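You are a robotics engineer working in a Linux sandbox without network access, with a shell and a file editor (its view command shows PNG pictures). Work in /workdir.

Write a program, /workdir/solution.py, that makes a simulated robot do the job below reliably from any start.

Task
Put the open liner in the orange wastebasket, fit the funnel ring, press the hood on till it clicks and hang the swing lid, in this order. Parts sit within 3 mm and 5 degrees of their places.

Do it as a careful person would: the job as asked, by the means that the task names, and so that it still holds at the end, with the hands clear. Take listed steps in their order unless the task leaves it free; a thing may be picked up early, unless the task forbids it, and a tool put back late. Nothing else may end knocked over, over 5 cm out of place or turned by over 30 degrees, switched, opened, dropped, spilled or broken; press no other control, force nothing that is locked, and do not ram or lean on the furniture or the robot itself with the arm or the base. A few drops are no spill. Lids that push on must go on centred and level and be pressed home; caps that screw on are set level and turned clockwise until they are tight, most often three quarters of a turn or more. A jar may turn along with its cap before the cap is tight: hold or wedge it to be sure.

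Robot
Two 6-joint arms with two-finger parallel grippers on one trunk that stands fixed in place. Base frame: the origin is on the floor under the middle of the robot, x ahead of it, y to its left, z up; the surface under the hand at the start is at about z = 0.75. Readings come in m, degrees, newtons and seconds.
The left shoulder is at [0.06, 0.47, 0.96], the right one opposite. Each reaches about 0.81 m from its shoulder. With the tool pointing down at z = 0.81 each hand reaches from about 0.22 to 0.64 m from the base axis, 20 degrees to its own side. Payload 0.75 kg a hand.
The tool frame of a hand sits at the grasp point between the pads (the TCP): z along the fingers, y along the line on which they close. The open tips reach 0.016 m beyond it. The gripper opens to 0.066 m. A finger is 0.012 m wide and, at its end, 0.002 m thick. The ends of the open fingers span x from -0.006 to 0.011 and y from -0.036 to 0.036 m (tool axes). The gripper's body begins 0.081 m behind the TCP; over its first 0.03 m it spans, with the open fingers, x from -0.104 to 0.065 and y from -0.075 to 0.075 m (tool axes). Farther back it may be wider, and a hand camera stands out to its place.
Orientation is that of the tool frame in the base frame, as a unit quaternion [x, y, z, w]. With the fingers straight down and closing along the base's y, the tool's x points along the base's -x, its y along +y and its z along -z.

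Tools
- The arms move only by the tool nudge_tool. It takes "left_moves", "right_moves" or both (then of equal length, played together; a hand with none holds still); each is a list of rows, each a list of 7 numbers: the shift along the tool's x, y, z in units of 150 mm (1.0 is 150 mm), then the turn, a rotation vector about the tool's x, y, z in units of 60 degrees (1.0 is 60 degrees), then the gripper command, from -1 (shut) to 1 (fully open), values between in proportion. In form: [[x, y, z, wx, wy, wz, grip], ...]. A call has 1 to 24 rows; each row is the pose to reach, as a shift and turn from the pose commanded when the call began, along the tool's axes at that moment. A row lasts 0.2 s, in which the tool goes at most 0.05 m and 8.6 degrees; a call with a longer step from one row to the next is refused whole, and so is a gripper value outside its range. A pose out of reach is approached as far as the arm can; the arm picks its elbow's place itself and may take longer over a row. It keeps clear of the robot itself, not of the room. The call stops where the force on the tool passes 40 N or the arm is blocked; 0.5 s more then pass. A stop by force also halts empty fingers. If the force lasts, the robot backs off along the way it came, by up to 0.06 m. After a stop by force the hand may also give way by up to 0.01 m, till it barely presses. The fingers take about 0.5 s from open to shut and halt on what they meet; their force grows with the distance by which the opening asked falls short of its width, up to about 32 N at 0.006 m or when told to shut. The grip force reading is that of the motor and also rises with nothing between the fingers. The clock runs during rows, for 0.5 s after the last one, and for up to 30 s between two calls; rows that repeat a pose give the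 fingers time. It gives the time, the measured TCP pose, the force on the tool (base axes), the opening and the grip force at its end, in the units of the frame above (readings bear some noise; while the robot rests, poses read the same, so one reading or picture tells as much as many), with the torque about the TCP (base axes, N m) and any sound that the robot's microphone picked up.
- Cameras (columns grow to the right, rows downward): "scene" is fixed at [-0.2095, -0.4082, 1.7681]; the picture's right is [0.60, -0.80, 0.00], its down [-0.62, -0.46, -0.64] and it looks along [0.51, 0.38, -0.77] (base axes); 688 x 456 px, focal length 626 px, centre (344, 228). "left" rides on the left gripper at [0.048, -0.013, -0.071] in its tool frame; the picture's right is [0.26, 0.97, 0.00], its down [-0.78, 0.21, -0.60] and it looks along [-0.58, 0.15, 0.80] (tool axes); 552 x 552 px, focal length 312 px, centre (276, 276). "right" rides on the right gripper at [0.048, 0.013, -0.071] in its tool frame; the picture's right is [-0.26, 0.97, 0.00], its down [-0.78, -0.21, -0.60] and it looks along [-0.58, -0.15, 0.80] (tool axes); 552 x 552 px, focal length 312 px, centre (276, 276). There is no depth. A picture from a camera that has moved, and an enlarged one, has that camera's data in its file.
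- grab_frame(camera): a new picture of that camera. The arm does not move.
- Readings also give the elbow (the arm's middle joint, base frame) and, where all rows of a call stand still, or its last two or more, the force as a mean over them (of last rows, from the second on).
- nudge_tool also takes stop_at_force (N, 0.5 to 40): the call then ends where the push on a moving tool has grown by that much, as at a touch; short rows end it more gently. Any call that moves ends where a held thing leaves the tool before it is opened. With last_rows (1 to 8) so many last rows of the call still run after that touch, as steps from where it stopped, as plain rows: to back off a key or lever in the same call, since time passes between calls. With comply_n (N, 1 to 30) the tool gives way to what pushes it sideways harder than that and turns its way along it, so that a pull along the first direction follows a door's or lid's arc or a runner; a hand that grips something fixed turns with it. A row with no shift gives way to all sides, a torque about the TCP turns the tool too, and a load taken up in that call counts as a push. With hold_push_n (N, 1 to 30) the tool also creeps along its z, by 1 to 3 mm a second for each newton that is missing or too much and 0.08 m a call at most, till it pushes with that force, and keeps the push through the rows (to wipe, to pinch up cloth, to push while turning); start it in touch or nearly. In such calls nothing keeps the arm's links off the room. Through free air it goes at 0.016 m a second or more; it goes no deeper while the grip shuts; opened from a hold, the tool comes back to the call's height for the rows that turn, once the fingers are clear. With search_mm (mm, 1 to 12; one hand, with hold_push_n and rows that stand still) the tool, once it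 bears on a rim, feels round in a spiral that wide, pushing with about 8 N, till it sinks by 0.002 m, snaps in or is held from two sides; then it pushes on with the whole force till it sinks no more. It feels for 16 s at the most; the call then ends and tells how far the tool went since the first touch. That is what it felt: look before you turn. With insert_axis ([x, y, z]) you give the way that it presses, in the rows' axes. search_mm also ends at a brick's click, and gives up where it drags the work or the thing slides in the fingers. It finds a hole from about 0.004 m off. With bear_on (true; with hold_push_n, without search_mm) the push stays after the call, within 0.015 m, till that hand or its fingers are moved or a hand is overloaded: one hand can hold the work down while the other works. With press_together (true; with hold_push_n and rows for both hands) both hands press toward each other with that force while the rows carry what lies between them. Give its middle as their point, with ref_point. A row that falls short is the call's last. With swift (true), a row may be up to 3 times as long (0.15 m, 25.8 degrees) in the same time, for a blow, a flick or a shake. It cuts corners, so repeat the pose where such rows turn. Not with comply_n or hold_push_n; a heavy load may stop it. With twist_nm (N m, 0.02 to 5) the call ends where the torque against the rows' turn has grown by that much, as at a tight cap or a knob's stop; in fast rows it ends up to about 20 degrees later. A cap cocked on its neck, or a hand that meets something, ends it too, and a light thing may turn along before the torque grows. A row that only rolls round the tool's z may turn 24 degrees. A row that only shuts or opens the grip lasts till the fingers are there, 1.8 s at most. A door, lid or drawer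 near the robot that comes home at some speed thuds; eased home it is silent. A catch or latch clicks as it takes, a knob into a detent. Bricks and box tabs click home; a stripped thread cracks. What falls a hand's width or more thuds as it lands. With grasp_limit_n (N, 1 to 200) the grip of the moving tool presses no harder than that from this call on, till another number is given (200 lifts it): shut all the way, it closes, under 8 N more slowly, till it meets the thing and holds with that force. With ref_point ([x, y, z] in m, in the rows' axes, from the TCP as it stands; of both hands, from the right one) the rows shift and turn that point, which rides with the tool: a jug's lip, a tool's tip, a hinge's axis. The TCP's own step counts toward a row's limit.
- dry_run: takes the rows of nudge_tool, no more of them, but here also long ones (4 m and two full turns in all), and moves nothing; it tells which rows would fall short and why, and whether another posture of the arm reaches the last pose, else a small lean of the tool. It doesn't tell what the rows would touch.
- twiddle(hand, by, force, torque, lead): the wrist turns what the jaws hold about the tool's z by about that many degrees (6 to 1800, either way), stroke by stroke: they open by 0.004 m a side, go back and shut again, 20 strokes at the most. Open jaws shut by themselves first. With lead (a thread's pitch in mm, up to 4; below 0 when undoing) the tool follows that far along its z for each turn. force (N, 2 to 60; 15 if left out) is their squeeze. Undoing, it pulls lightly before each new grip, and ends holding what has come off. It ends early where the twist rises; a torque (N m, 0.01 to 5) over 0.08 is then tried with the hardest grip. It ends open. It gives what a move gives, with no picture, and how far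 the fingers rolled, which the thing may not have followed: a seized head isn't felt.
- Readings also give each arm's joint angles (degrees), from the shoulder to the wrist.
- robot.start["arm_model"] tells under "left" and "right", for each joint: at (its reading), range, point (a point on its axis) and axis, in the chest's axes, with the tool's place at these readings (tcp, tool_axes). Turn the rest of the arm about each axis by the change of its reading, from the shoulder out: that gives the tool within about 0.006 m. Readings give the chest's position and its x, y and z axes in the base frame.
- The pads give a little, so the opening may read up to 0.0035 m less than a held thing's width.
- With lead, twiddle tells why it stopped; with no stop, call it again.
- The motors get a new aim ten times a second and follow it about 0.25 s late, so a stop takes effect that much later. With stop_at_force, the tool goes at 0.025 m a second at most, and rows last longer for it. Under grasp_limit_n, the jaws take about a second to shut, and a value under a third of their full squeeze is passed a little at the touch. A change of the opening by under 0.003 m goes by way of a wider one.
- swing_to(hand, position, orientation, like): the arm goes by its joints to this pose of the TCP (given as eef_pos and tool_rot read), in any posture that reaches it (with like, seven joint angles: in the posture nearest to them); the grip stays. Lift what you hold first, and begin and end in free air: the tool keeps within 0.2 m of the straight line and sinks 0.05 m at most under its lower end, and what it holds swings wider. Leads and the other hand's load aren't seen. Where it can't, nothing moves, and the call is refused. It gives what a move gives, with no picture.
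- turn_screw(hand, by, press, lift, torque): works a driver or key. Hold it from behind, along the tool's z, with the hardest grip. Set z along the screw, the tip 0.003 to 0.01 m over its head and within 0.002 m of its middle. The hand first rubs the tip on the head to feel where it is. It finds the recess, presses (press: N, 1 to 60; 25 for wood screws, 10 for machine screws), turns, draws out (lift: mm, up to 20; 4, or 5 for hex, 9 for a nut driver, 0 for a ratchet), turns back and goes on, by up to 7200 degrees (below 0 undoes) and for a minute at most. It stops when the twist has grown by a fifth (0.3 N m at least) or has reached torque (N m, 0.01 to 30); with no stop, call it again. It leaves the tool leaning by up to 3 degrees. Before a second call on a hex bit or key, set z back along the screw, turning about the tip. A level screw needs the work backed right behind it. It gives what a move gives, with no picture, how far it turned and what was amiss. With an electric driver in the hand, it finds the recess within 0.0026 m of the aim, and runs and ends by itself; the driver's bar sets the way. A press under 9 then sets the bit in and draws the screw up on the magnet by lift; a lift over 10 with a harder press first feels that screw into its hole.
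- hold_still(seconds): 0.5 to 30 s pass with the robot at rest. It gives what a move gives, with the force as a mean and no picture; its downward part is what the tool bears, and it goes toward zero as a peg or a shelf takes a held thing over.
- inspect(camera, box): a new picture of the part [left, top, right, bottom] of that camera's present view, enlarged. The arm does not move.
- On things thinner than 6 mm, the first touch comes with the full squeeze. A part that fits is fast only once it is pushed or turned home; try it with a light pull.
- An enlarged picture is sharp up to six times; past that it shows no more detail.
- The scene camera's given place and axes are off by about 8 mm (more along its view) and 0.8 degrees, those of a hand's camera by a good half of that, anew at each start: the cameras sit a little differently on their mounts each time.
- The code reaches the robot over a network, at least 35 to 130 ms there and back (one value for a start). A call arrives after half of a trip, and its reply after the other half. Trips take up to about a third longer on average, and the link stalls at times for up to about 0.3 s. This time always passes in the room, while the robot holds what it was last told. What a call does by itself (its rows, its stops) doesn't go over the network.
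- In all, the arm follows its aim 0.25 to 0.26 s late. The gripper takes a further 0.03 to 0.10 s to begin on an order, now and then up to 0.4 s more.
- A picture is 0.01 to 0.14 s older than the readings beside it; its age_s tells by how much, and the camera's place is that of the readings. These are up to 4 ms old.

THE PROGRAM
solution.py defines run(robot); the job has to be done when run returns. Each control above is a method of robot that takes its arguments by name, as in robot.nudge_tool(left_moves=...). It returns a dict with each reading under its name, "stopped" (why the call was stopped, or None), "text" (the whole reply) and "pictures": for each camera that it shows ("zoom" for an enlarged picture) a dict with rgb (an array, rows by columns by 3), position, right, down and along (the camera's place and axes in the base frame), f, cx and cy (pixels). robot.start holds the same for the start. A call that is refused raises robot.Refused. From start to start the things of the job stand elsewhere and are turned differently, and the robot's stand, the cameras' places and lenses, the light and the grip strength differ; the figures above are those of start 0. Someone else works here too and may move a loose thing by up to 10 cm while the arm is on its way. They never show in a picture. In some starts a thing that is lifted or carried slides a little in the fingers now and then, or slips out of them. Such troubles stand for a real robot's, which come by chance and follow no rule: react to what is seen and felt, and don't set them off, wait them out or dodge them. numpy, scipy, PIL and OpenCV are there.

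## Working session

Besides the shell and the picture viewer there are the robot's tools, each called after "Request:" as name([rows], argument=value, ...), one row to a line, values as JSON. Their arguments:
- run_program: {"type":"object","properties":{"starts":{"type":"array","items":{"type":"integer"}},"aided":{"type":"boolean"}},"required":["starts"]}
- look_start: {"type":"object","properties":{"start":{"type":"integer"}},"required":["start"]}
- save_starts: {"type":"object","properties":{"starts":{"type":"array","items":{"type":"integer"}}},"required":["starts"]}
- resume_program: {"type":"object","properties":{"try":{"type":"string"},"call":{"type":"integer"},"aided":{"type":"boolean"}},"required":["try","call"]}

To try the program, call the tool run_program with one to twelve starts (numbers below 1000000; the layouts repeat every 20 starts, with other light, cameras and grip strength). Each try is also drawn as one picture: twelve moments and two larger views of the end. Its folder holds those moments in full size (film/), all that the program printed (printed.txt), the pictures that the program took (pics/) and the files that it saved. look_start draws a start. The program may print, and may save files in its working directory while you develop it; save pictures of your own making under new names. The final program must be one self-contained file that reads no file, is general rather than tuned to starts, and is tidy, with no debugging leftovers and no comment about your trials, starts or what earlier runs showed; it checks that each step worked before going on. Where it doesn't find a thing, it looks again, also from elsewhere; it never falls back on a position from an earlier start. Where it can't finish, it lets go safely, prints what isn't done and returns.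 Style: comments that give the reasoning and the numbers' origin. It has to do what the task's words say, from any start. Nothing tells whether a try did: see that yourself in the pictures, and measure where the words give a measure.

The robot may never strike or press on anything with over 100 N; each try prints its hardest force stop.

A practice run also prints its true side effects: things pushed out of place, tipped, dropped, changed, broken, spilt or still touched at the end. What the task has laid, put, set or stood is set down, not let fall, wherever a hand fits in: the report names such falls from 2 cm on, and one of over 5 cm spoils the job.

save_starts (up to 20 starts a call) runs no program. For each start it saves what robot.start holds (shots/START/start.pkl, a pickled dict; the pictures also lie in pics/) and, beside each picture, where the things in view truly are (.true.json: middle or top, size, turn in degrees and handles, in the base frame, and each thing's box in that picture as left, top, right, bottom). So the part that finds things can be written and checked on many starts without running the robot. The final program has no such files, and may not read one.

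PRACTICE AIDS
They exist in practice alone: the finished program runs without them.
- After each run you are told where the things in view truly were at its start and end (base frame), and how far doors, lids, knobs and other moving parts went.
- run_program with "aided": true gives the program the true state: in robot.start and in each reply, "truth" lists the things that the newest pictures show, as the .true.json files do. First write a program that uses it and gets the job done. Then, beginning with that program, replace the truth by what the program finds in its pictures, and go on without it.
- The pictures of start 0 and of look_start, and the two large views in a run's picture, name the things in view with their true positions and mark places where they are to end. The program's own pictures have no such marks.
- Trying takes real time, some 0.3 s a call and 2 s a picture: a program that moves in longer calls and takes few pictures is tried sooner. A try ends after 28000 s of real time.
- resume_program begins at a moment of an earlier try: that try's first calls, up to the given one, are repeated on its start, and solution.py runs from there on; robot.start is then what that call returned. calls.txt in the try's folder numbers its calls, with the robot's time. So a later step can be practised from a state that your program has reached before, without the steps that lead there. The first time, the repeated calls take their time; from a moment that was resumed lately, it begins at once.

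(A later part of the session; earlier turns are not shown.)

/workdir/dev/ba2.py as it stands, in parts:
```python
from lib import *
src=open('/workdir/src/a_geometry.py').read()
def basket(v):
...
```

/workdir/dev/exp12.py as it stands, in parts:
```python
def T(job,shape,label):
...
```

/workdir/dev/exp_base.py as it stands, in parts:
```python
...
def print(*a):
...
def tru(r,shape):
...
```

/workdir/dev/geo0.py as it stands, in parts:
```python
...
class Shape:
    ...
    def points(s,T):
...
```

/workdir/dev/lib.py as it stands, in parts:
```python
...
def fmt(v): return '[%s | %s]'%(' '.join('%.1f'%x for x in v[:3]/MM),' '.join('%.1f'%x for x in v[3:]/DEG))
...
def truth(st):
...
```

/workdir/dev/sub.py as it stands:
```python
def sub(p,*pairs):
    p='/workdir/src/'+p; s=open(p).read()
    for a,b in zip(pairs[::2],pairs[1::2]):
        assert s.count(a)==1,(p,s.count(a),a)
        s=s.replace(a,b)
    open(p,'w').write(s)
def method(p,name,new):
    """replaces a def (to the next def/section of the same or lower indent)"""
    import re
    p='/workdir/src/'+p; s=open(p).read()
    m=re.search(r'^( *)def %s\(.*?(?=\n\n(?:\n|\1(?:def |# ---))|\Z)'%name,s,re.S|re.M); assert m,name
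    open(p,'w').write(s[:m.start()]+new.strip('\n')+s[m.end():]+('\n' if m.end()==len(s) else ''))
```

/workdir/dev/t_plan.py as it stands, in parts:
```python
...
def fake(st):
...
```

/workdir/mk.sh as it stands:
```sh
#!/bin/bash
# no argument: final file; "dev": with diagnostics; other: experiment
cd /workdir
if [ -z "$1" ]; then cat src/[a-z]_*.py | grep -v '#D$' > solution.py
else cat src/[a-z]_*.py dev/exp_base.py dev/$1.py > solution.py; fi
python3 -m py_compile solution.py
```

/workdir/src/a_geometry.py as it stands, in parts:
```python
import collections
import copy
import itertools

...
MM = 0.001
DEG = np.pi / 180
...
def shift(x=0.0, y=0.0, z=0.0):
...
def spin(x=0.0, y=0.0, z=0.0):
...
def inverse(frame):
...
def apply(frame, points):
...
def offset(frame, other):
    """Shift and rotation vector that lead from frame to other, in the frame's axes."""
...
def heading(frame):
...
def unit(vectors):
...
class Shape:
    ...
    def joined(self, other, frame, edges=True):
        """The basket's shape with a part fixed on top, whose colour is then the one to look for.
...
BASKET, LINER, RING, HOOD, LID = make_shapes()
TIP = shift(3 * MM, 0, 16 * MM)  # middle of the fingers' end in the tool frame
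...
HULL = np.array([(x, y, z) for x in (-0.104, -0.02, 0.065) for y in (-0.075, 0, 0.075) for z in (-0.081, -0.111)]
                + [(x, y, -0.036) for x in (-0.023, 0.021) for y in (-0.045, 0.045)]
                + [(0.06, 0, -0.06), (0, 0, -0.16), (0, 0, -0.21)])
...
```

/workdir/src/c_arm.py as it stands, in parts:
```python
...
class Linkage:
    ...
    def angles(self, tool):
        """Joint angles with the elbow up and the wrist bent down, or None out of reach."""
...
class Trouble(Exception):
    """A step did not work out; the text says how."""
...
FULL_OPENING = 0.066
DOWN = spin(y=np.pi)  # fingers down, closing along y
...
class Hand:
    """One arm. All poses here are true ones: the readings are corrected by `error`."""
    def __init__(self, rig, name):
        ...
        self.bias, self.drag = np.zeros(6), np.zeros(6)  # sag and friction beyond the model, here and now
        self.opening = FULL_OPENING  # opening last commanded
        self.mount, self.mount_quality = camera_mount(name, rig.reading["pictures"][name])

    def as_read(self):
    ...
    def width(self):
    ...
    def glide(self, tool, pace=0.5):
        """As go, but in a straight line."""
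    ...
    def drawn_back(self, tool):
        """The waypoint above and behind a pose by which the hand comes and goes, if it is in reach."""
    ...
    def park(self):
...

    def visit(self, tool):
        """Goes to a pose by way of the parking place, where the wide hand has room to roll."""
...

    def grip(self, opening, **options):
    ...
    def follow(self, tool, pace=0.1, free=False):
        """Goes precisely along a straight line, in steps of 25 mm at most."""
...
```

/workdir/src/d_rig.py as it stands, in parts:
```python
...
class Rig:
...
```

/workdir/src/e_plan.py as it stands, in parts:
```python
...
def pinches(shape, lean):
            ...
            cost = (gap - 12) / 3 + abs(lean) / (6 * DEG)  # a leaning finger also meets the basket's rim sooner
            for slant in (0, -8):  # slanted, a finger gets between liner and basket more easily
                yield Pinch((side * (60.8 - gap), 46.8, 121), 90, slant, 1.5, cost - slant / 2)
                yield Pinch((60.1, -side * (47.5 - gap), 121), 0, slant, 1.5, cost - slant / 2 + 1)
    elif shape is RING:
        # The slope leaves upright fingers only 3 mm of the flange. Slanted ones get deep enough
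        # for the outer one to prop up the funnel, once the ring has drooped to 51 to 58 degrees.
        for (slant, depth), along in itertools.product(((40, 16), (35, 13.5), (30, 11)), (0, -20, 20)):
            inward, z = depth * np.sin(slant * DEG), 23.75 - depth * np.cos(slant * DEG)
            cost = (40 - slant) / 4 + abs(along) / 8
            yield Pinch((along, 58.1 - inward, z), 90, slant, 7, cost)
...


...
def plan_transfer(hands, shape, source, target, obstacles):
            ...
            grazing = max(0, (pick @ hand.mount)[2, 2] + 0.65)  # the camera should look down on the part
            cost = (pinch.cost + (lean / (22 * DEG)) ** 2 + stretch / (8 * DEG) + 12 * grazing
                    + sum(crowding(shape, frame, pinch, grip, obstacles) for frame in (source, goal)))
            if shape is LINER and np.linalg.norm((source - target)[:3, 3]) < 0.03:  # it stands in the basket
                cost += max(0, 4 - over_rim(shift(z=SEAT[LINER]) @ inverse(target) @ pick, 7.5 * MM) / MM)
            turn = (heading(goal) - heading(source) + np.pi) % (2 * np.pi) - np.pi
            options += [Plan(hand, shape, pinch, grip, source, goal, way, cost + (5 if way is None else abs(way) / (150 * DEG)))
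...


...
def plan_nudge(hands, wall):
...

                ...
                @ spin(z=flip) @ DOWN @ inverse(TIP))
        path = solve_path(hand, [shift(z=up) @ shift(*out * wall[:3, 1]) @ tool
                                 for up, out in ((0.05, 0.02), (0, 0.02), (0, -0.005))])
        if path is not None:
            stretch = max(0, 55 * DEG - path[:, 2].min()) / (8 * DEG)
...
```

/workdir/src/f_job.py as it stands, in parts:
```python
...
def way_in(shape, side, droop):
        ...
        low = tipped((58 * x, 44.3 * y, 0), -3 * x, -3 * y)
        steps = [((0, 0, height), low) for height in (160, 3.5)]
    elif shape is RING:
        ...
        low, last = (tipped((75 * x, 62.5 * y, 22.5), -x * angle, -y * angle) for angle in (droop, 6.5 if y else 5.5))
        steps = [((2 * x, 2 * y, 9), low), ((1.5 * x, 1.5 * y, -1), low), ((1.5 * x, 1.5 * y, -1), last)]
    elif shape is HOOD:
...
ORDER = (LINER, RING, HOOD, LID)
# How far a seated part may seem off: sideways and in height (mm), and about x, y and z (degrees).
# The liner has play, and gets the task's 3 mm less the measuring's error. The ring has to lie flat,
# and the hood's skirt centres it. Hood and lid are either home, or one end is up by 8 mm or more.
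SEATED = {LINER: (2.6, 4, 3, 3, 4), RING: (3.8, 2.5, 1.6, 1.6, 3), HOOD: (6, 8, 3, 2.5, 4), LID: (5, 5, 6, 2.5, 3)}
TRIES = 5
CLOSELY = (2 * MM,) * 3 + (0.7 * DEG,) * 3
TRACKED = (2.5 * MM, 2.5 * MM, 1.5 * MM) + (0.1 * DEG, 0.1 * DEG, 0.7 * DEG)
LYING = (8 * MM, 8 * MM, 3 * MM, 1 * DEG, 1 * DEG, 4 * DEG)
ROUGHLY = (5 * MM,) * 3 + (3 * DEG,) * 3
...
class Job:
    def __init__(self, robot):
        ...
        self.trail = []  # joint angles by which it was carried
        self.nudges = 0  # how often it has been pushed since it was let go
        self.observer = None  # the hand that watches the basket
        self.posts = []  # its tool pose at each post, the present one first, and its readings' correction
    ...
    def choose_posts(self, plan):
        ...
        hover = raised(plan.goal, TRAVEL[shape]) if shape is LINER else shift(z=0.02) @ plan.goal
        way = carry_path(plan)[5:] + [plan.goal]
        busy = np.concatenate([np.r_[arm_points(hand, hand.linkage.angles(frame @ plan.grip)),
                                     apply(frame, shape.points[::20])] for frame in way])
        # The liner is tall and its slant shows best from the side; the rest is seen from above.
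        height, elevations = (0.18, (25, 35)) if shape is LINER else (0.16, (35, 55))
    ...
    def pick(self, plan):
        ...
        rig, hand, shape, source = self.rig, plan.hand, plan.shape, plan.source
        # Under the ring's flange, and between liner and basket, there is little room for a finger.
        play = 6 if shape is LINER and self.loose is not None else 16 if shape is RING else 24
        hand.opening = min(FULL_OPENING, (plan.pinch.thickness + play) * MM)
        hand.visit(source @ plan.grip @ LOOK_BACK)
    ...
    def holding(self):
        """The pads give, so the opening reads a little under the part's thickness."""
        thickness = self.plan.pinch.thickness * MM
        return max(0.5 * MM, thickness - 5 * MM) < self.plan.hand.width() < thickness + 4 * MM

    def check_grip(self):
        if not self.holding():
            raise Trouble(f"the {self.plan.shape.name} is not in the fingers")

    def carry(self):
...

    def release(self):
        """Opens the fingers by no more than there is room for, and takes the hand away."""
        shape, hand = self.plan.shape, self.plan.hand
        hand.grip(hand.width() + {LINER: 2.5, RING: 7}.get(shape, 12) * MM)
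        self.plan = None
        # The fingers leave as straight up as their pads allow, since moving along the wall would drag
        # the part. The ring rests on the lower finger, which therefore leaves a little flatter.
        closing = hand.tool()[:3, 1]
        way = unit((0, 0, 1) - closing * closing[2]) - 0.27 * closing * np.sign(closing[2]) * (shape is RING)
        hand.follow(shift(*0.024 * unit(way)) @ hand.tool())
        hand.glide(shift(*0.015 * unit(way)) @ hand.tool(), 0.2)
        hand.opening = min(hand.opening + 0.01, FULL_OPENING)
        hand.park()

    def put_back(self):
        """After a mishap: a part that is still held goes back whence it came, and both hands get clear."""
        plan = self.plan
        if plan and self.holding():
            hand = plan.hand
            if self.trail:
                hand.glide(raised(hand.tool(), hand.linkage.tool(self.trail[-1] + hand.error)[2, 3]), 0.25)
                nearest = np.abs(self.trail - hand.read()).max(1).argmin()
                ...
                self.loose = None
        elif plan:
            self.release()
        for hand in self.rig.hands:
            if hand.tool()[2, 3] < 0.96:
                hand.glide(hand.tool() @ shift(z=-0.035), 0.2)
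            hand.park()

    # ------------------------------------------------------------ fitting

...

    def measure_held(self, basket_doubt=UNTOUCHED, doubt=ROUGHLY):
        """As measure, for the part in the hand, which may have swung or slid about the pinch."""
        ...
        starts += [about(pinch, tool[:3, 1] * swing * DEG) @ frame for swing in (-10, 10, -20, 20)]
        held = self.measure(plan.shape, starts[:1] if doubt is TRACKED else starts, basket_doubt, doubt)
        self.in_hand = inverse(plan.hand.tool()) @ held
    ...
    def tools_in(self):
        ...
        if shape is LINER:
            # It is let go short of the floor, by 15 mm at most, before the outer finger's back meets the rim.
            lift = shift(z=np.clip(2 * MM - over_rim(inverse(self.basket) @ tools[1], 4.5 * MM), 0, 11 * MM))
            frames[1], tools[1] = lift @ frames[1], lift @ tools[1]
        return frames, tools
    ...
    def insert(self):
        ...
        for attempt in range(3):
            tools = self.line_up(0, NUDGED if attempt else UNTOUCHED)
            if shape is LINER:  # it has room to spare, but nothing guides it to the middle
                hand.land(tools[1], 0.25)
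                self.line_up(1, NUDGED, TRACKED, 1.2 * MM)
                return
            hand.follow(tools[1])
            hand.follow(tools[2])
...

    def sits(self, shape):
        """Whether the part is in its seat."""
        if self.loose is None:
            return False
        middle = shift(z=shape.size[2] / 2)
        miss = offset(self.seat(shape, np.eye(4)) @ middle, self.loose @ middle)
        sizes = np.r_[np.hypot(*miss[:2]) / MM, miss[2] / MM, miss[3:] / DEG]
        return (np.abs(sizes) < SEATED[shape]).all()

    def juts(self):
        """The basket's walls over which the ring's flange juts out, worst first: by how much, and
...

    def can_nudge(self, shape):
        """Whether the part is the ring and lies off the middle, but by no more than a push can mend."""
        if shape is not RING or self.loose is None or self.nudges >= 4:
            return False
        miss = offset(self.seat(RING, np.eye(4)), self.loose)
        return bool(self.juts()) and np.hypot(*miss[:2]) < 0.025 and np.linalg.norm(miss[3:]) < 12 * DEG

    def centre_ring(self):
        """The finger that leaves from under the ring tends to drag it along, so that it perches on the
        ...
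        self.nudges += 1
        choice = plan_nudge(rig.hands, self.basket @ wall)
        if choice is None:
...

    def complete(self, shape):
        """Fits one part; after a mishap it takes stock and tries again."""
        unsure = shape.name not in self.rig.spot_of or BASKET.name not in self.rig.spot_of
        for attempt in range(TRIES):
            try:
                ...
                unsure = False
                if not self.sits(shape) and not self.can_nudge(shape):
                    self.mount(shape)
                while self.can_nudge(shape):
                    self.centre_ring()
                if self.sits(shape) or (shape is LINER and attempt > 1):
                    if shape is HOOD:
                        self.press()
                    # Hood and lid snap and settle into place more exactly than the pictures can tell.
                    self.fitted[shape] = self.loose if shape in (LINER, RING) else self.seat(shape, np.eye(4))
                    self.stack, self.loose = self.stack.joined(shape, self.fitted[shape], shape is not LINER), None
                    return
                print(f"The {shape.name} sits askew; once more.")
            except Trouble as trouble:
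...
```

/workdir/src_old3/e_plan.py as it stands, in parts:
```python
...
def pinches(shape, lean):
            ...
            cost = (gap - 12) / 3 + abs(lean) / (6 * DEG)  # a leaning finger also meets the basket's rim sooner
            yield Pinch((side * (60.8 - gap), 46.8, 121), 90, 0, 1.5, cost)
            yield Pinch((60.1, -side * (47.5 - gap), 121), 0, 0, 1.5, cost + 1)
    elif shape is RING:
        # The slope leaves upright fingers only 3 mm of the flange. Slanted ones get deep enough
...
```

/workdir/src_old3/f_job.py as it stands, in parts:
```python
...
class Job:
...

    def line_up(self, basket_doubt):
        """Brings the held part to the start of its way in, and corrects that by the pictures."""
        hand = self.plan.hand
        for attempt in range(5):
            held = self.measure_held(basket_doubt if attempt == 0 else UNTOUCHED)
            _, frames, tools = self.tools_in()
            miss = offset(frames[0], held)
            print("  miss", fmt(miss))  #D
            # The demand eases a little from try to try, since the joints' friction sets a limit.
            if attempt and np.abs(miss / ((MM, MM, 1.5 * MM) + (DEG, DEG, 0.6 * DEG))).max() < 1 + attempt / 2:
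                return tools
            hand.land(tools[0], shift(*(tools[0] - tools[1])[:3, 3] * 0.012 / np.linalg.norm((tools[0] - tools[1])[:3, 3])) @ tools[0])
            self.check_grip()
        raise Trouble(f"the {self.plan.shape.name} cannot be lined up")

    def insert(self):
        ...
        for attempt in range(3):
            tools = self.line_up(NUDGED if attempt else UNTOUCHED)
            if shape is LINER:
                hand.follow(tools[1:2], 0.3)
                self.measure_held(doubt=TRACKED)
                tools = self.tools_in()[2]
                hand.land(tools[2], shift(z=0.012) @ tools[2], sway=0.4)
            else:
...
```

```bash
cd /workdir; cp -r src src_old4; cd dev; cat > /tmp/ed1.py <<'E'
from sub import *
sub('a_geometry.py','import collections\n','import collections\nimport contextlib\n')
sub('c_arm.py','''    def visit(self, tool):''','''    def retreat(self):
        """Parks from wherever a mishap has left the hand."""
        if self.tool()[2, 3] < 0.96:
            self.glide(self.tool() @ shift(z=-0.035), 0.2)
        self.park()

    def visit(self, tool):''')
sub('e_plan.py','''            for slant in (0, -8):  # slanted, a finger gets between liner and basket more easily
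                yield Pinch((side * (60.8 - gap), 46.8, 121), 90, slant, 1.5, cost - slant / 2)
                yield Pinch((60.1, -side * (47.5 - gap), 121), 0, slant, 1.5, cost - slant / 2 + 1)
''','''            yield Pinch((side * (60.8 - gap), 46.8, 121), 90, 0, 1.5, cost)
            yield Pinch((60.1, -side * (47.5 - gap), 121), 0, 0, 1.5, cost + 1)
''',
'''for the outer one to prop up the funnel, once the ring has drooped to 51 to 58 degrees.
''','''for the outer one to prop up the funnel, once the ring has drooped by 12 to 30 degrees.
        # The more it droops, the sooner it slides off that finger.
''',
'cost = (40 - slant) / 4 + abs(along) / 8','cost = (40 - slant) ** 2 / 11 + abs(along) / 8',
'''            if shape is LINER and np.linalg.norm((source - target)[:3, 3]) < 0.03:  # it stands in the basket
                cost += max(0, 4 - over_rim(shift(z=SEAT[LINER]) @ inverse(target) @ pick, 7.5 * MM) / MM)
''','')
method('e_plan.py','plan_nudge','''
def plan_nudge(hands, shape, wall):
    """The hand, tool pose and opening that lay one pad on the basket's rim from outside, or None.

    The frame wall has its origin on the rim's outside and its y axis outward. For the ring the
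    hand is wide open, with the other finger in the hole. For the liner the other pad is where the
    inside of the centred liner's wall is: 16.4 mm inward, from 13 mm under the rim down.
    """
    options, depth = [], (11 if shape is RING else 22) * MM
    for hand, lean, slant, flip in itertools.product(hands, range(-48, 49, 8), (-8, 0, 8), (0, np.pi)):
        gauge = 16.4 * MM - np.sin(slant * DEG) * (13 * MM if slant > 0 else depth)
        opening = FULL_OPENING if shape is RING else gauge
        tool = (wall @ spin(x=-slant * DEG) @ shift(0, -opening / 2, -depth) @ spin(y=lean * DEG)
                @ spin(z=flip) @ DOWN @ inverse(TIP))
        path = solve_path(hand, [shift(z=up) @ shift(*out * wall[:3, 1]) @ tool
                                 for up, out in ((0.05, 0.02 * (shape is RING)), (0, 0.02 * (shape is RING)), (0, -0.005))])
        if path is not None:
            stretch = max(0, 55 * DEG - path[:, 2].min()) / (8 * DEG)
            jut = max(0, apply(tool, HULL)[:, 0].max() - wall[0, 3] - 0.06) / 0.02
            options.append(((lean / 22) ** 2 + abs(slant) / 4 + stretch + jut, hand, tool, opening))
    return min(options, key=lambda option: option[0])[1:] if options else None
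''')
sub('e_plan.py','''        path = solve_path(hand, [shift(z=up) @ shift(*out * wall[:3, 1]) @ tool
                                 for up, out in ((0.05, 0.02 * (shape is RING)), (0, 0.02 * (shape is RING)), (0, -0.005))])
''','''        path = solve_path(hand, [shift(z=up) @ shift(*out * wall[:3, 1]) @ tool
                                 for up, out in ((0.05, start), (0, start), (0, -0.005))])
''','options, depth = [], (11 if shape is RING else 22) * MM','options, (depth, start) = [], (11 * MM, 0.02) if shape is RING else (22 * MM, 0)')
sub('f_job.py','for height in (160, 3.5)]','for height in (160, 6)]',
'steps = [((2 * x, 2 * y, 9), low), ((1.5 * x, 1.5 * y, -1), low), ((1.5 * x, 1.5 * y, -1), last)]',
'steps = [((x, y, 9), low), ((x / 2, y / 2, -1), low), ((x / 2, y / 2, -1), last)]',
'''# How far a seated part may seem off: sideways and in height (mm), and about x, y and z (degrees).
# The liner has play, and gets the task's 3 mm less the measuring's error. The ring has to lie flat,
# and the hood's skirt centres it. Hood and lid are either home, or one end is up by 8 mm or more.
SEATED = {LINER: (2.6, 4, 3, 3, 4), RING: (3.8, 2.5, 1.6, 1.6, 3), HOOD: (6, 8, 3, 2.5, 4), LID: (5, 5, 6, 2.5, 3)}
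''','''# How far a seated part may seem off, along (mm) and about (degrees) x, y and z. The liner has play,
# and gets the task's 3 mm less the measuring's error. The ring has to lie flat on the rim, and the
# hood's skirt centres it. Hood and lid are either home, or one end is up by 8 mm or more.
SEATED = {LINER: (1.5, 1.5, 4, 3, 3, 3), RING: (2.4, 2.4, 8, 1.6, 1.6, 2),
          HOOD: (5, 5, 8, 3, 2.5, 4), LID: (5, 5, 5, 6, 2.5, 3)}
# The demand sideways eases with each push, since what then still seems off is the measuring's error.
EASING = (1, 1.15, 1.3, 1.5, 4)
''',
'TRACKED = (2.5 * MM, 2.5 * MM, 1.5 * MM) + (0.1 * DEG, 0.1 * DEG, 0.7 * DEG)\n','',
'self.nudges = 0  # how often it has been pushed since it was let go','self.pushed = []  # the walls at which it has been pushed since it was let go',
'        self.nudges = 0\n','        self.pushed = []\n',
'''        way = carry_path(plan)[5:] + [plan.goal]
        busy = np.concatenate([np.r_[arm_points(hand, hand.linkage.angles(frame @ plan.grip)),
                                     apply(frame, shape.points[::20])] for frame in way])
''','''        way = [plan.source, *carry_path(plan), plan.goal]
        tools = [frame @ plan.grip for frame in way] + [plan.source @ plan.grip @ LOOK_BACK]
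        poses = [hand.linkage.angles(tool) for tool in tools] + hand.drawn_back(tools[-1])
        busy = np.concatenate([arm_points(hand, angles) for angles in poses]
                              + [apply(frame, shape.points[::20]) for frame in way])
''',
'''        # Under the ring's flange, and between liner and basket, there is little room for a finger.
        play = 6 if shape is LINER and self.loose is not None else 16 if shape is RING else 24
''','''        play = 16 if shape is RING else 24  # under the ring's flange there is little room for a finger
''',
'''        """The pads give, so the opening reads a little under the part's thickness."""
        thickness = self.plan.pinch.thickness * MM
        return max(0.5 * MM, thickness - 5 * MM) < self.plan.hand.width() < thickness + 4 * MM
''','''        """Whether the pinch holds; the pads give, so the opening reads a little under the thickness."""
        thickness = self.plan.pinch.thickness * MM
        return max(0.5 * MM, thickness - 4.3 * MM) < self.plan.hand.width() < thickness + 4 * MM
''',
'''raise Trouble(f"the {self.plan.shape.name} is not in the fingers")''','''raise Trouble(f"the {self.plan.shape.name} is not firmly in the fingers")''',
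'''    def measure_held(self, basket_doubt=UNTOUCHED, doubt=ROUGHLY):''','''    def measure_held(self, basket_doubt):''',
'held = self.measure(plan.shape, starts[:1] if doubt is TRACKED else starts, basket_doubt, doubt)','held = self.measure(plan.shape, starts, basket_doubt)',
'''            # It is let go short of the floor, by 15 mm at most, before the outer finger's back meets the rim.
            lift = shift(z=np.clip(2 * MM - over_rim(inverse(self.basket) @ tools[1], 4.5 * MM), 0, 11 * MM))
''','''            # It is let go a little short of the floor, since a foot that touches slides away as it rights
            # itself; and, by 15 mm at most, before the outer finger's back meets the rim.
            lift = shift(z=np.clip(5 * MM - over_rim(inverse(self.basket) @ tools[1], 4.5 * MM), 0, 9 * MM))
''',
'''            tools = self.line_up(0, NUDGED if attempt else UNTOUCHED)
            if shape is LINER:  # it has room to spare, but nothing guides it to the middle
                hand.land(tools[1], 0.25)
                self.line_up(1, NUDGED, TRACKED, 1.2 * MM)
                return
''','''            tools = self.line_up(NUDGED if attempt else UNTOUCHED)
            if shape is LINER:  # it has 9 mm to spare at the rim
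                hand.land(tools[1], 0.25)
                self.check_grip()
                return
''',
'''                if not self.sits(shape) and not self.can_nudge(shape):
                    self.mount(shape)
                while self.can_nudge(shape):
                    self.centre_ring()
                if self.sits(shape) or (shape is LINER and attempt > 1):
                    if shape is HOOD:
                        self.press()
                    # Hood and lid snap and settle into place more exactly than the pictures can tell.
                    self.fitted[shape] = self.loose if shape in (LINER, RING) else self.seat(shape, np.eye(4))
                    self.stack, self.loose = self.stack.joined(shape, self.fitted[shape], shape is not LINER), None
                    return
''','''                if not self.sits(shape) and not self.can_nudge(shape):
                    self.mount(shape)
                while self.can_nudge(shape):
                    self.centre(shape)
                if self.sits(shape):
                    if shape is HOOD:
                        self.press()
                    self.add_to_stack(shape)
                    return
''',
'        for attempt in range(TRIES):','        for _ in range(TRIES):',
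'''    def complete(self, shape):''','''    def add_to_stack(self, shape):
        """Takes a seated part as done. It lies level; hood and lid also settle into the middle, more
        exactly than the pictures can tell."""
        place = self.seat(shape, np.eye(4))
        if shape in (LINER, RING):
            place = place @ shift(*self.loose[:2, 3]) @ spin(z=heading(self.loose))
        if shape is LINER and np.hypot(*place[:2, 3]) > 3 * MM:
            print(f"The liner stays {np.hypot(*place[:2, 3]) / MM:.0f} mm off the middle.")
        self.fitted[shape], self.loose, self.pushed = place, None, []
        self.stack = self.stack.joined(shape, place, shape is not LINER)

    def complete(self, shape):''')
method('f_job.py','line_up','''
    def line_up(self, basket_doubt):
        """Measures and corrects the held part till it is at the start of its way in; returns the tool poses."""
        hand = self.plan.hand
        for attempt in range(5):
            held = self.measure_held(basket_doubt if attempt == 0 else UNTOUCHED)
            frames, tools = self.tools_in()
            miss = offset(frames[0], held)
            print("  miss", fmt(miss))  #D
            # The demand eases from try to try, since the joints' friction sets a limit.
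            if np.abs(miss / np.repeat([2.5 * MM, 1.5 * DEG], 3)).max() < 1 + attempt / 4:
                return tools
            hand.land(tools[0])
        raise Trouble(f"the {self.plan.shape.name} cannot be lined up")
''')
method('f_job.py','release','''
    def release(self):
        """Opens the fingers by no more than there is room for, and takes the hand away."""
        shape, hand = self.plan.shape, self.plan.hand
        tool, width, self.plan = hand.tool(), hand.width(), None
        if shape is RING:
            # Drawn out, the slanted fingers would hook the funnel and drag it along. So they open
            # step by step, while the hand rises by a little more than the lower one sinks.
            for step in range(1, 7):
                hand.grip(width + step * 7 * MM)
                hand.follow(shift(z=step * (3.5 * abs(tool[2, 1]) + 1) * MM) @ tool)
            way = np.array([0, 0, 1])
        else:
            hand.grip(width + (2.5 if shape is LINER else 12) * MM)
            # They leave as straight up as their pads allow, since moving along the wall would drag the part.
            way = unit((0, 0, 1) - tool[:3, 1] * tool[2, 1])
        hand.follow(shift(*0.024 * way) @ hand.tool())
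        hand.glide(shift(*0.015 * way) @ hand.tool(), 0.2)
        hand.opening = min(hand.opening + 0.01, FULL_OPENING)
        hand.park()
''')
sub('f_job.py','''        if plan and self.holding():
''','''        if plan and plan.hand.width() > 0.4 * MM:
''','''        elif plan:
            self.release()
        for hand in self.rig.hands:
            if hand.tool()[2, 3] < 0.96:
                hand.glide(hand.tool() @ shift(z=-0.035), 0.2)
            hand.park()
''','''        elif plan:
            plan.hand.grip(0.02)
            self.plan = None
        with contextlib.suppress(Trouble):  # the right hand may be in its way
            self.rig.left.retreat()
        self.rig.right.retreat()
        self.rig.left.retreat()
''')
method('f_job.py','sits','''
    def sits(self, shape):
        """Whether the part is in its seat."""
        if self.loose is None:
            return False
        middle = shift(z=shape.size[2] / 2)
        miss = offset(self.seat(shape, np.eye(4)) @ middle, self.loose @ middle) / np.repeat([MM, DEG], 3)
        miss[[0, 1, 5]] /= EASING[len(self.pushed)]
        return (np.abs(miss) < SEATED[shape]).all()
''')
method('f_job.py','juts','''
    def next_push(self, shape):
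        """The wall at which to push, by how much, and the frame on the rim's outside at which to do so.

        The ring is pushed inward where its flange juts out, the liner outward where it stands off.
        A push that has not helped is not repeated while another wall calls for one.
        """
        options = []
        for quarter in range(4):
            wall, (length, width) = spin(z=quarter * np.pi / 2), np.roll(shape.size[:2], quarter)
            edge = inverse(wall) @ self.loose @ wall
            _, ends, heights = apply(edge, [(side * 0.6 * length, width, shape.size[2]) for side in (1, -1)]).T
            # An edge that is up is perched on the rim. A turned part is pushed where it is off more.
            perched = max(0, heights.min() - apply(edge, (0, 0, shape.size[2]))[2])
            ends = (ends - width) * (1 if shape is RING else -1) + perched / 2
            along = 0.6 * length * (ends[0] - ends[1]) / np.abs(ends).sum()
            rim = wall @ shift(along, np.roll(BASKET.size[:2], quarter)[1], BASKET.size[2] - 1.5 * MM)
            options.append(((ends.max() < 1 * MM, self.pushed.count(quarter), -ends.max()), quarter, ends.max(), rim))
        return min(options, key=lambda option: option[0])[1:]
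''')
method('f_job.py','can_nudge','''
    def can_nudge(self, shape):
        """Whether the part is the liner or the ring and lies off the middle, but by no more than a push can mend."""
        if shape not in (LINER, RING) or self.loose is None or len(self.pushed) + 1 == len(EASING):
            return False
        miss = offset(self.seat(shape, np.eye(4)), self.loose)
        return not self.sits(shape) and np.hypot(*miss[:2]) < 0.025 and np.linalg.norm(miss[3:]) < 12 * DEG
''')
method('f_job.py','centre_ring','''
    def centre(self, shape):
        """Pushes the part to the middle. The basket's rim stops the outer pad and so serves as a gauge;
        the pad is sent 2.5 mm too far, for the arm's errors, and the light basket gives way."""
        rig = self.rig
        quarter, distance, rim = self.next_push(shape)
        self.pushed.append(quarter)
        choice = plan_nudge(rig.hands, shape, self.basket @ rim)
        if choice is None:
            return
        hand, tool, opening = choice
        print("== nudge", hand.name, quarter, "%.1f" % (distance / MM), fmt(offset(self.basket @ rim, tool @ DOWN)), "%.1f" % (opening / MM), rig.reading["time_s"])  #D
        rig.other(hand).park()
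        outward, frame = (self.basket @ rim)[:3, 1], self.basket @ self.loose
        aside = shift(*outward * (distance + 9.5 * MM if shape is RING else 0))
        tool = shift(*outward * -2.5 * MM) @ tool
        hand.opening = min(opening + 0.02, FULL_OPENING)
        hand.visit(shift(z=0.05) @ aside @ tool)
        tool = self.confirm(hand, shape, frame) @ inverse(frame) @ tool
        if shape is RING:
            # The pad wipes down at the end, which levels a ring whose far corner has dropped behind the rim.
            hand.land(shift(z=6 * MM) @ aside @ tool)
            hand.follow(shift(z=6 * MM) @ tool)
            hand.follow(tool)
            rig.rest(); tru(rig.reading, shape)  #D
            hand.follow(shift(*outward * 7.5 * MM) @ tool)
        else:
            # The fingers straddle liner and rim, and close in small steps so as not to flick it.
            hand.land(tool)
            for play in (16, 12, 8, 4, 0):
                hand.grip(opening + play * MM)
            rig.rest(); print("  gauge", hand.width(), rig.reading[hand.name + "_grasp_force"]); tru(rig.reading, shape)  #D
            for play in (6, 20):
                hand.grip(opening + play * MM)
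        hand.glide(shift(z=0.035) @ hand.tool(), 0.3)
        hand.park()
        self.inspect(shape)
''')
E
python3 /tmp/ed1.py; cd ..; grep -n "TRACKED\|nudges\|juts(" src/*; ./mk.sh dev
cat > dev/t_nudge.py <<'E'
from lib import *
for st in range(20):
    start=pickle.load(open(f'/workdir/shots/{st}/start.pkl','rb'))
    class R: pass
    R.start=start; rig=Rig(R); B=truth(st)[BASKET]; out=[]
    for sh in (LINER,RING):
      for q in range(4):
        l,w=np.roll(BASKET.size[:2],q); wall=B@spin(z=q*np.pi/2)@shift(0,w,.1487); c=plan_nudge(rig.hands,sh,wall)
        out.append('NONE' if c is None else '%s l%3.0f s%2.0f'%(c[0].name[0],np.arcsin(c[1][:3,2]@wall[:3,0])/DEG,-np.arcsin(c[1][:3,2]@wall[:3,1])/DEG))
    print(st,B[:2,3].round(2),' | '.join(out))
E
cd dev; python3 t_nudge.py
```

```text
src/f_job.py:47:TRACKED = (2.5 * MM, 2.5 * MM, 1.5 * MM) + (0.1 * DEG, 0.1 * DEG, 0.7 * DEG)
src/f_job.py:66:        self.nudges = 0  # how often it has been pushed since it was let go
src/f_job.py:293:        held = self.measure(plan.shape, starts[:1] if doubt is TRACKED else starts, basket_doubt, doubt)
src/f_job.py:347:                self.line_up(1, NUDGED, TRACKED, 1.2 * MM)
src/f_job.py:386:    def juts(self):
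src/f_job.py:402:        if shape is not RING or self.loose is None or self.nudges >= 4:
src/f_job.py:405:        return bool(self.juts()) and np.hypot(*miss[:2]) < 0.025 and np.linalg.norm(miss[3:]) < 12 * DEG
src/f_job.py:411:        juts = self.juts()
src/f_job.py:412:        jut, wall = juts[self.nudges % len(juts)]  # a push that did not help is not repeated at once
src/f_job.py:413:        self.nudges += 1
src/f_job.py:504:        self.nudges = 0Traceback (most recent call last):
  File "/tmp/ed1.py", line 1, in <module>
    from sub import *
ModuleNotFoundError: No module named 'sub'
Traceback (most recent call last):
  File "/workdir/dev/t_nudge.py", line 8, in <module>
    l,w=np.roll(BASKET.size[:2],q); wall=B@spin(z=q*np.pi/2)@shift(0,w,.1487); c=plan_nudge(rig.hands,sh,wall)
                                                                                 ~~~~~~~~~~^^^^^^^^^^^^^^^^^^^
TypeError: plan_nudge() takes 2 positional arguments but 3 were given
```

```bash
cd /workdir/dev; PYTHONPATH=. python3 /tmp/ed1.py; cd ..; grep -n "TRACKED\|nudges\|juts(" src/*; ./mk.sh dev; cd dev; python3 t_nudge.py
```

```text
0 [0.4  0.02] l l 24 s-0 | l l -0 s-0 | l l  0 s-0 | r l -8 s-0 | l l 24 s-0 | l l -0 s-0 | l l -8 s-0 | r l -8 s-0
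1 [0.4  0.03] l l-16 s-0 | r l-16 s 0 | l l 24 s-0 | l l 16 s-0 | l l-16 s-0 | r l-16 s 0 | l l 16 s 0 | l l 16 s-0
2 [ 0.44 -0.03] r l-32 s-0 | l l 16 s-0 | r l  8 s-0 | r l -8 s-0 | r l-32 s-0 | l l 24 s-0 | r l  8 s-0 | r l -8 s-0
3 [ 0.48 -0.1 ] r l-16 s 0 | r l-24 s-0 | l l 40 s 0 | r l  8 s 0 | r l-16 s 0 | r l-24 s-0 | r l 24 s-7 | r l  8 s 0
4 [ 0.43 -0.06] r l -8 s 0 | r l-24 s-0 | r l 24 s 0 | r l -0 s-0 | r l -8 s 0 | r l-24 s-0 | r l 24 s 0 | r l -0 s-0
5 [ 0.46 -0.07] r l-16 s 0 | r l-24 s 0 | l l 40 s-0 | r l 24 s-0 | r l -8 s-0 | r l-24 s 0 | l l 40 s-0 | r l 32 s 0
6 [0.57 0.01] l l-40 s 0 | r l-40 s 0 | l l 48 s 0 | l l 40 s-0 | l l-40 s 0 | r l-40 s 0 | l l 48 s 0 | l l 32 s 7
7 [ 0.39 -0.1 ] r l -8 s 0 | r l  8 s 0 | r l  0 s-0 | r l -8 s-0 | r l -8 s-0 | r l  8 s 0 | r l  0 s-0 | r l -8 s-0
8 [0.42 0.03] r l-24 s 0 | l l 16 s-0 | l l -0 s-0 | r l-16 s 0 | r l-24 s 0 | l l  8 s-0 | l l -0 s-0 | l l-24 s 0
9 [0.42 0.02] l l  8 s-0 | l l -0 s-0 | r l-16 s-0 | r l-32 s 0 | l l  8 s-0 | l l -0 s-0 | l l-24 s-0 | r l-32 s 0
10 [ 0.38 -0.  ] r l-16 s 0 | r l-24 s-0 | l l 16 s 0 | l l  8 s-0 | l l-24 s-0 | r l-16 s-0 | l l  8 s-0 | l l -0 s-0
11 [0.4  0.05] l l -8 s 0 | r l-16 s-0 | l l 16 s 0 | l l  8 s 0 | l l -8 s 0 | r l-16 s-0 | l l 16 s 0 | l l 16 s 0
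12 [ 0.34 -0.09] r l  8 s 0 | r l -8 s-0 | r l -8 s-0 | r l -0 s-0 | r l  8 s 0 | r l -8 s-0 | r l -8 s-0 | r l -0 s-0
13 [ 0.4 -0.1] r l -8 s-0 | r l-16 s 0 | r l  8 s 0 | r l -8 s-0 | r l -8 s-0 | r l-16 s 0 | r l  8 s 0 | r l -8 s-0
14 [0.45 0.01] l l 16 s 0 | l l-16 s-0 | r l-16 s-0 | l l 32 s 0 | l l 16 s 0 | l l-16 s-0 | r l-16 s-0 | l l 32 s 0
15 [ 0.4 -0.1] r l -8 s 0 | r l -8 s 0 | r l 16 s-0 | r l  8 s-0 | r l-16 s 0 | r l -8 s 0 | r l  8 s-0 | r l  8 s-0
16 [0.32 0.03] l l 16 s 0 | l l-16 s-0 | r l-16 s 0 | l l 16 s 0 | l l 16 s 0 | l l-16 s-0 | r l-16 s 0 | l l  8 s-0
17 [0.5  0.05] l l 16 s-0 | l l-16 s-0 | r l-32 s 0 | l l 32 s-0 | l l 24 s 0 | l l-16 s-0 | r l-32 s 0 | l l 32 s-0
18 [ 0.49 -0.04] r l-16 s 0 | r l-32 s 0 | l l 32 s 0 | r l 16 s 0 | r l-16 s 0 | r l-32 s 0 | l l 32 s 0 | r l 16 s 0
19 [ 0.34 -0.06] r l -8 s-0 | l l  8 s-0 | r l  8 s 0 | r l -8 s 0 | r l  0 s-0 | l l  8 s-0 | r l  8 s 0 | r l-16 s 0
```

```bash
cd /workdir/dev; cat t_plan.py | head -20; cat > t_route.py <<'E'
from t_plan import *
from multiprocessing import Pool
Hand.park=lambda s:None
def one(st):
    rig=fake(st); T=truth(st); out=[]; t=time.time(); front=min(apply(f,s.points)[:,0].min() for s,f in T.items())
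    job=Job.__new__(Job); job.rig=rig; job.stack=BASKET; rig.new_spot(BASKET,T[BASKET])
    for k,sh in enumerate(ORDER):
        obst=[(o,T[o]) for o in (BASKET,)+ORDER[k+1:]]
        r=plan_route(rig.hands,sh,T[sh],T[BASKET]@shift(z=SEAT[sh]),obst,[T[o][:2,3] for o in ORDER[:k+1]],front)
        if len(r)!=1 or r[0].cost>11 or sh is RING: out.append(sh.name[-5:]+' '+' + '.join(map(desc,r)))
        if r:
            try: job.choose_posts(r[-1])
            except Trouble: out.append(sh.name+' NOVIEW'); continue
            e=[unit((v@job.observer.mount)[:3,3]-apply(T[BASKET],(0,0,.17))) for v,_ in job.posts]
            a=np.arccos(np.clip(e[0]@e[-1],-1,1))/DEG
            if a<40: out.append('%s views %d'%(sh.name[-5:],a))
    return '%2d '%st+' | '.join(out)+' %.0fs'%(time.time()-t)
if __name__=='__main__':
    with Pool(2) as p:
        for l in p.imap(one,list(map(int,sys.argv[1:])) or range(20)): print(l)
E
time python3 t_route.py
```

```text
from lib import *
import time
class F: pass
def fake(st):
    r=F(); r.start=pickle.load(open(f'/workdir/shots/{st}/start.pkl','rb')); return Rig(r)
def desc(p):
    if p is None: return 'NONE'
    W=spin(z=(p.pinch.closing-90)*DEG)[:3,0]
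    return '%s %d,%d/%d l%2.0f t%4.0f c%.0f'%(p.hand.name[0],*p.pinch.point[:2],p.pinch.slant,np.arcsin(abs(p.grip[:3,2]@W))/DEG,999 if p.turn is None else p.turn/DEG,p.cost)
if __name__=='__main__':
  for st in range(20):
    rig=fake(st); T=truth(st); out=[]; t=time.time()
    for k,sh in enumerate((LINER,RING,HOOD,LID)):
        obst=[(o,T[o]) for o in (BASKET,)+(LINER,RING,HOOD,LID)[k+1:]]
        out.append('%-28s'%desc(plan_transfer(rig.hands,sh,T[sh],T[BASKET]@shift(z=SEAT[sh]),obst)))
    print('%2d'%st,*out,'%.1fs'%(time.time()-t))
 0 liner views 39 |  ring r 0,47/40 l 0 t 999 c18 |  ring views 35 | g lid views 36 17s
 1 liner views 27 |  ring r 20,52/30 l 8 t -55 c15 |  ring views 29 13s
 2  ring r 0,47/40 l 0 t  29 c4 |  ring views 37 | hood views 35 | g lid l 0,0/0 l 8 t   8 c0 + l 0,0/0 l40 t 999 c8 | g lid views 37 16s
 3 liner l -24,46/0 l48 t 999 c34 | liner views 39 |  ring r 62,0/35 l 8 t -19 c5 |  ring views 24 | g lid l 0,0/0 l24 t 999 c10 + r 0,0/0 l48 t -21 c10 | g lid views 0 12s
 4 liner r -35,46/0 l32 t -95 c19 | liner views 27 |  ring r 62,0/35 l16 t 999 c23 |  ring views 37 | hood views 37 | g lid l 0,0/0 l40 t  84 c18 17s
 5 liner l 30,46/0 l40 t 999 c22 |  ring r 60,0/40 l16 t  12 c12 | g lid l 0,0/0 l40 t  34 c12 | g lid views 37 18s
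 6 liner l 30,46/0 l40 t  18 c17 | liner views 26 |  ring r 0,47/40 l 8 t  14 c4 |  ring views 35 | hood r 61,0/0 l 0 t   4 c0 + r 61,0/0 l40 t  31 c4 | hood views 35 10s
 7 liner l 35,46/0 l32 t  -1 c13 |  ring r 60,0/40 l24 t -46 c17 |  ring views 36 | hood views 35 23s
 8 liner views 39 |  ring r 60,0/40 l16 t  46 c4 |  ring views 29 | hood views 37 | g lid views 37 14s
 9 liner views 39 |  ring r 0,47/40 l 0 t  77 c3 |  ring views 37 | g lid views 37 15s
10 liner views 27 |  ring r 60,20/40 l 8 t -11 c8 |  ring views 35 | hood views 37 15s
11 liner views 39 |  ring r 65,0/30 l 0 t  99 c12 |  ring views 39 | g lid views 37 15s
12 liner l 48,46/0 l 0 t   7 c0 + r -45,46/0 l 8 t -89 c5 | liner views 27 |  ring r 0,47/40 l16 t -13 c13 |  ring views 36 | g lid views 29 24s
13 liner views 26 |  ring r 0,47/40 l 8 t 999 c7 |  ring views 37 | hood views 37 11s
14 liner views 27 |  ring r 0,52/30 l 0 t 123 c11 | hood views 25 | g lid l 0,0/0 l48 t -82 c12 | g lid views 27 16s
15 liner r -39,46/0 l24 t-107 c16 | liner views 26 |  ring r 62,0/35 l 8 t -12 c6 |  ring views 22 | hood views 37 | g lid l 0,0/0 l56 t -98 c19 19s
16  ring r 65,-20/30 l 0 t  70 c15 |  ring views 37 | g lid views 37 22s
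17 liner l 60,-25/0 l24 t -73 c12 | liner views 26 |  ring r 62,-20/35 l 0 t -54 c8 |  ring views 36 | hood r 61,0/0 l16 t  69 c1 + r 61,0/0 l48 t  20 c8 | hood views 29 | g lid views 37 14s
18 liner l -48,46/0 l 8 t -73 c4 + r 35,46/0 l32 t -35 c15 | liner views 27 |  ring r 0,47/40 l 0 t  98 c3 |  ring views 29 | hood views 37 | g lid l 0,0/0 l48 t 999 c15 | g lid views 37 17s
19  ring r 60,0/40 l 0 t -65 c13 |  ring views 37 20s
real	2m50.638s
user	5m33.080s
sys	0m1.293s
```

```bash
cd /workdir/dev; cat > /tmp/ed2.py <<'E'
from sub import *
sub('c_arm.py','''        self.opening = FULL_OPENING  # opening last commanded
''','''        self.opening = FULL_OPENING  # opening last commanded
        self.caution = 1  # weight of a pinch's firmness in the choice of grips; it grows with each slip
''')
sub('e_plan.py','cost = (pinch.cost + (lean','cost = (pinch.cost * hand.caution + (lean')
sub('f_job.py','''        if not self.holding():
''','''        if not self.holding():
            self.plan.hand.caution += 1
''')
E
PYTHONPATH=. python3 /tmp/ed2.py; cd ..; ./mk.sh dev
```

```text
(no output)
```

Request:
run_program(starts=[125,128,130,131], aided=true)

```text
start 125: the program ran to its end; ended at 669 s after 320 calls; force stops 0; side effects: none; picture: runs/033_start125/film.png
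truly, at the start (base frame, m): open liner middle [0.42, 0.105, 0.808]; funnel ring middle [0.53, -0.297, 0.762], turned -60.0 degrees; swing lid middle [0.404, 0.283, 0.772], turned -82.0 degrees; basket hood middle [0.441, -0.502, 0.778], turned 81.0 degrees; orange wastebasket middle [0.463, -0.069, 0.825], turned 132.0 degrees
truly, at the end (base frame, m): open liner middle [0.462, -0.06, 0.812]; funnel ring middle [0.53, -0.297, 0.762], turned -60.0 degrees; swing lid middle [0.404, 0.283, 0.772], turned -82.0 degrees; basket hood middle [0.441, -0.502, 0.778], turned 81.0 degrees
truly, parts that move: spray bottle trigger turns from 0 (shut) to 20 (open) degrees: -0 at the start, -0 to -0 on the way, -0 at the end
The liner stays 6 mm off the middle.
Trouble: a move ended early (stopped in row 17 (right hand): the arm was blocked (hand on something outside); the commanded pose is now the measured one).
Trouble: a move ended early (stopped in row 18 (right hand): the arm was blocked (hand on something outside); the commanded pose is now the measured one).
Trouble: a move ended early (stopped in row 18 (right hand): the arm was blocked (hand on something outside); the commanded pose is now the measured one).
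Trouble: a move ended early (stopped in row 18 (right hand): the arm was blocked; the commanded pose is now the measured one).
Trouble: a move ended early (stopped in row 17 (right hand): the arm was blocked (hand on something outside); the commanded pose is now the measured one).
Giving up: the funnel ring is not in place after 5 tries.
Not done: funnel ring, hood, swing lid
cpu 112

start 128: the program ran to its end; ended at 771 s after 410 calls; force stops 0; side effects: none; picture: runs/033_start128/film.png
truly, at the start (base frame, m): open liner middle [0.32, 0.205, 0.808]; funnel ring middle [0.436, -0.169, 0.762], turned 22.0 degrees; swing lid middle [0.299, 0.33, 0.772], turned -179.0 degrees; basket hood middle [0.38, -0.37, 0.778], turned 31.0 degrees; orange wastebasket middle [0.416, 0.029, 0.825], turned -112.0 degrees; spare bin bag middle [0.562, 0.276, 0.757]; paper cup middle [0.62, 0.12, 0.806], turned -90.0 degrees; empty can middle [0.71, 0.21, 0.807], turned -90.0 degrees; sponge middle [0.6, -0.34, 0.766]; mug middle [0.72, 0.34, 0.797], turned 110.0 degrees; basket leaflet middle [0.474, 0.578, 0.857], turned -82.0 degrees
truly, at the end (base frame, m): open liner middle [0.417, 0.026, 0.812]; funnel ring middle [0.417, 0.027, 0.89], turned 68.0 degrees; swing lid middle [0.416, 0.025, 0.931], turned 67.0 degrees; basket hood middle [0.416, 0.027, 0.916], turned 68.0 degrees; basket leaflet middle [0.474, 0.578, 0.857], turned -82.0 degrees
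truly, parts that move: spray bottle trigger turns from 0 (shut) to 20 (open) degrees: -0 at the start, -0 to -0 on the way, -0 at the end
The liner stays 3 mm off the middle.
Done.
cpu 72

start 130: the program ran to its end; ended at 830 s after 428 calls; force stops 0; side effects: none; picture: runs/033_start130/film.png
truly, at the start (base frame, m): open liner middle [0.37, 0.155, 0.808]; desk bin top [0.377, -0.003, 0.754], turned 149.0 degrees; funnel ring middle [0.461, -0.225, 0.762], turned 160.0 degrees; swing lid middle [0.345, 0.296, 0.772], turned -84.0 degrees; basket hood middle [0.39, -0.418, 0.778], turned 166.0 degrees; orange wastebasket middle [0.377, -0.003, 0.825], turned 149.0 degrees; spare bin bag middle [0.612, 0.226, 0.757]; sponge middle [0.65, -0.39, 0.766]; paper cup middle [0.67, 0.07, 0.806], turned -90.0 degrees
truly, at the end (base frame, m): open liner middle [0.37, -0.005, 0.812]; funnel ring middle [0.372, -0.004, 0.89], turned 153.0 degrees; swing lid middle [0.371, -0.004, 0.931], turned -27.0 degrees; basket hood middle [0.372, -0.005, 0.916], turned 153.0 degrees; basket leaflet middle [0.526, 0.511, 0.857], turned -85.0 degrees
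truly, parts that move: spray bottle trigger turns from 0 (shut) to 20 (open) degrees: -0 at the start, -0 to -0 on the way, -0 at the end
Done.
cpu 87

start 131: the program ran to its end; ended at 595 s after 304 calls; force stops 0; side effects: none; picture: runs/033_start131/film.png
truly, at the start (base frame, m): open liner middle [0.42, 0.205, 0.808]; desk bin top [0.397, 0.046, 0.754], turned 104.0 degrees; funnel ring middle [0.473, -0.162, 0.762], turned 5.0 degrees; swing lid middle [0.373, 0.481, 0.772], turned -87.0 degrees; basket hood middle [0.427, -0.326, 0.778], turned -89.0 degrees; orange wastebasket middle [0.397, 0.046, 0.825], turned 104.0 degrees
truly, at the end (base frame, m): open liner middle [0.395, 0.05, 0.813]; funnel ring middle [0.398, 0.048, 0.89], turned 105.0 degrees; swing lid middle [0.397, 0.049, 0.931], turned -74.0 degrees; basket hood middle [0.398, 0.047, 0.916], turned -74.0 degrees
truly, parts that move: spray bottle trigger turns from 0 (shut) to 20 (open) degrees: -0 at the start, -0 to -0 on the way, -0 at the end
Done.
cpu 78
```

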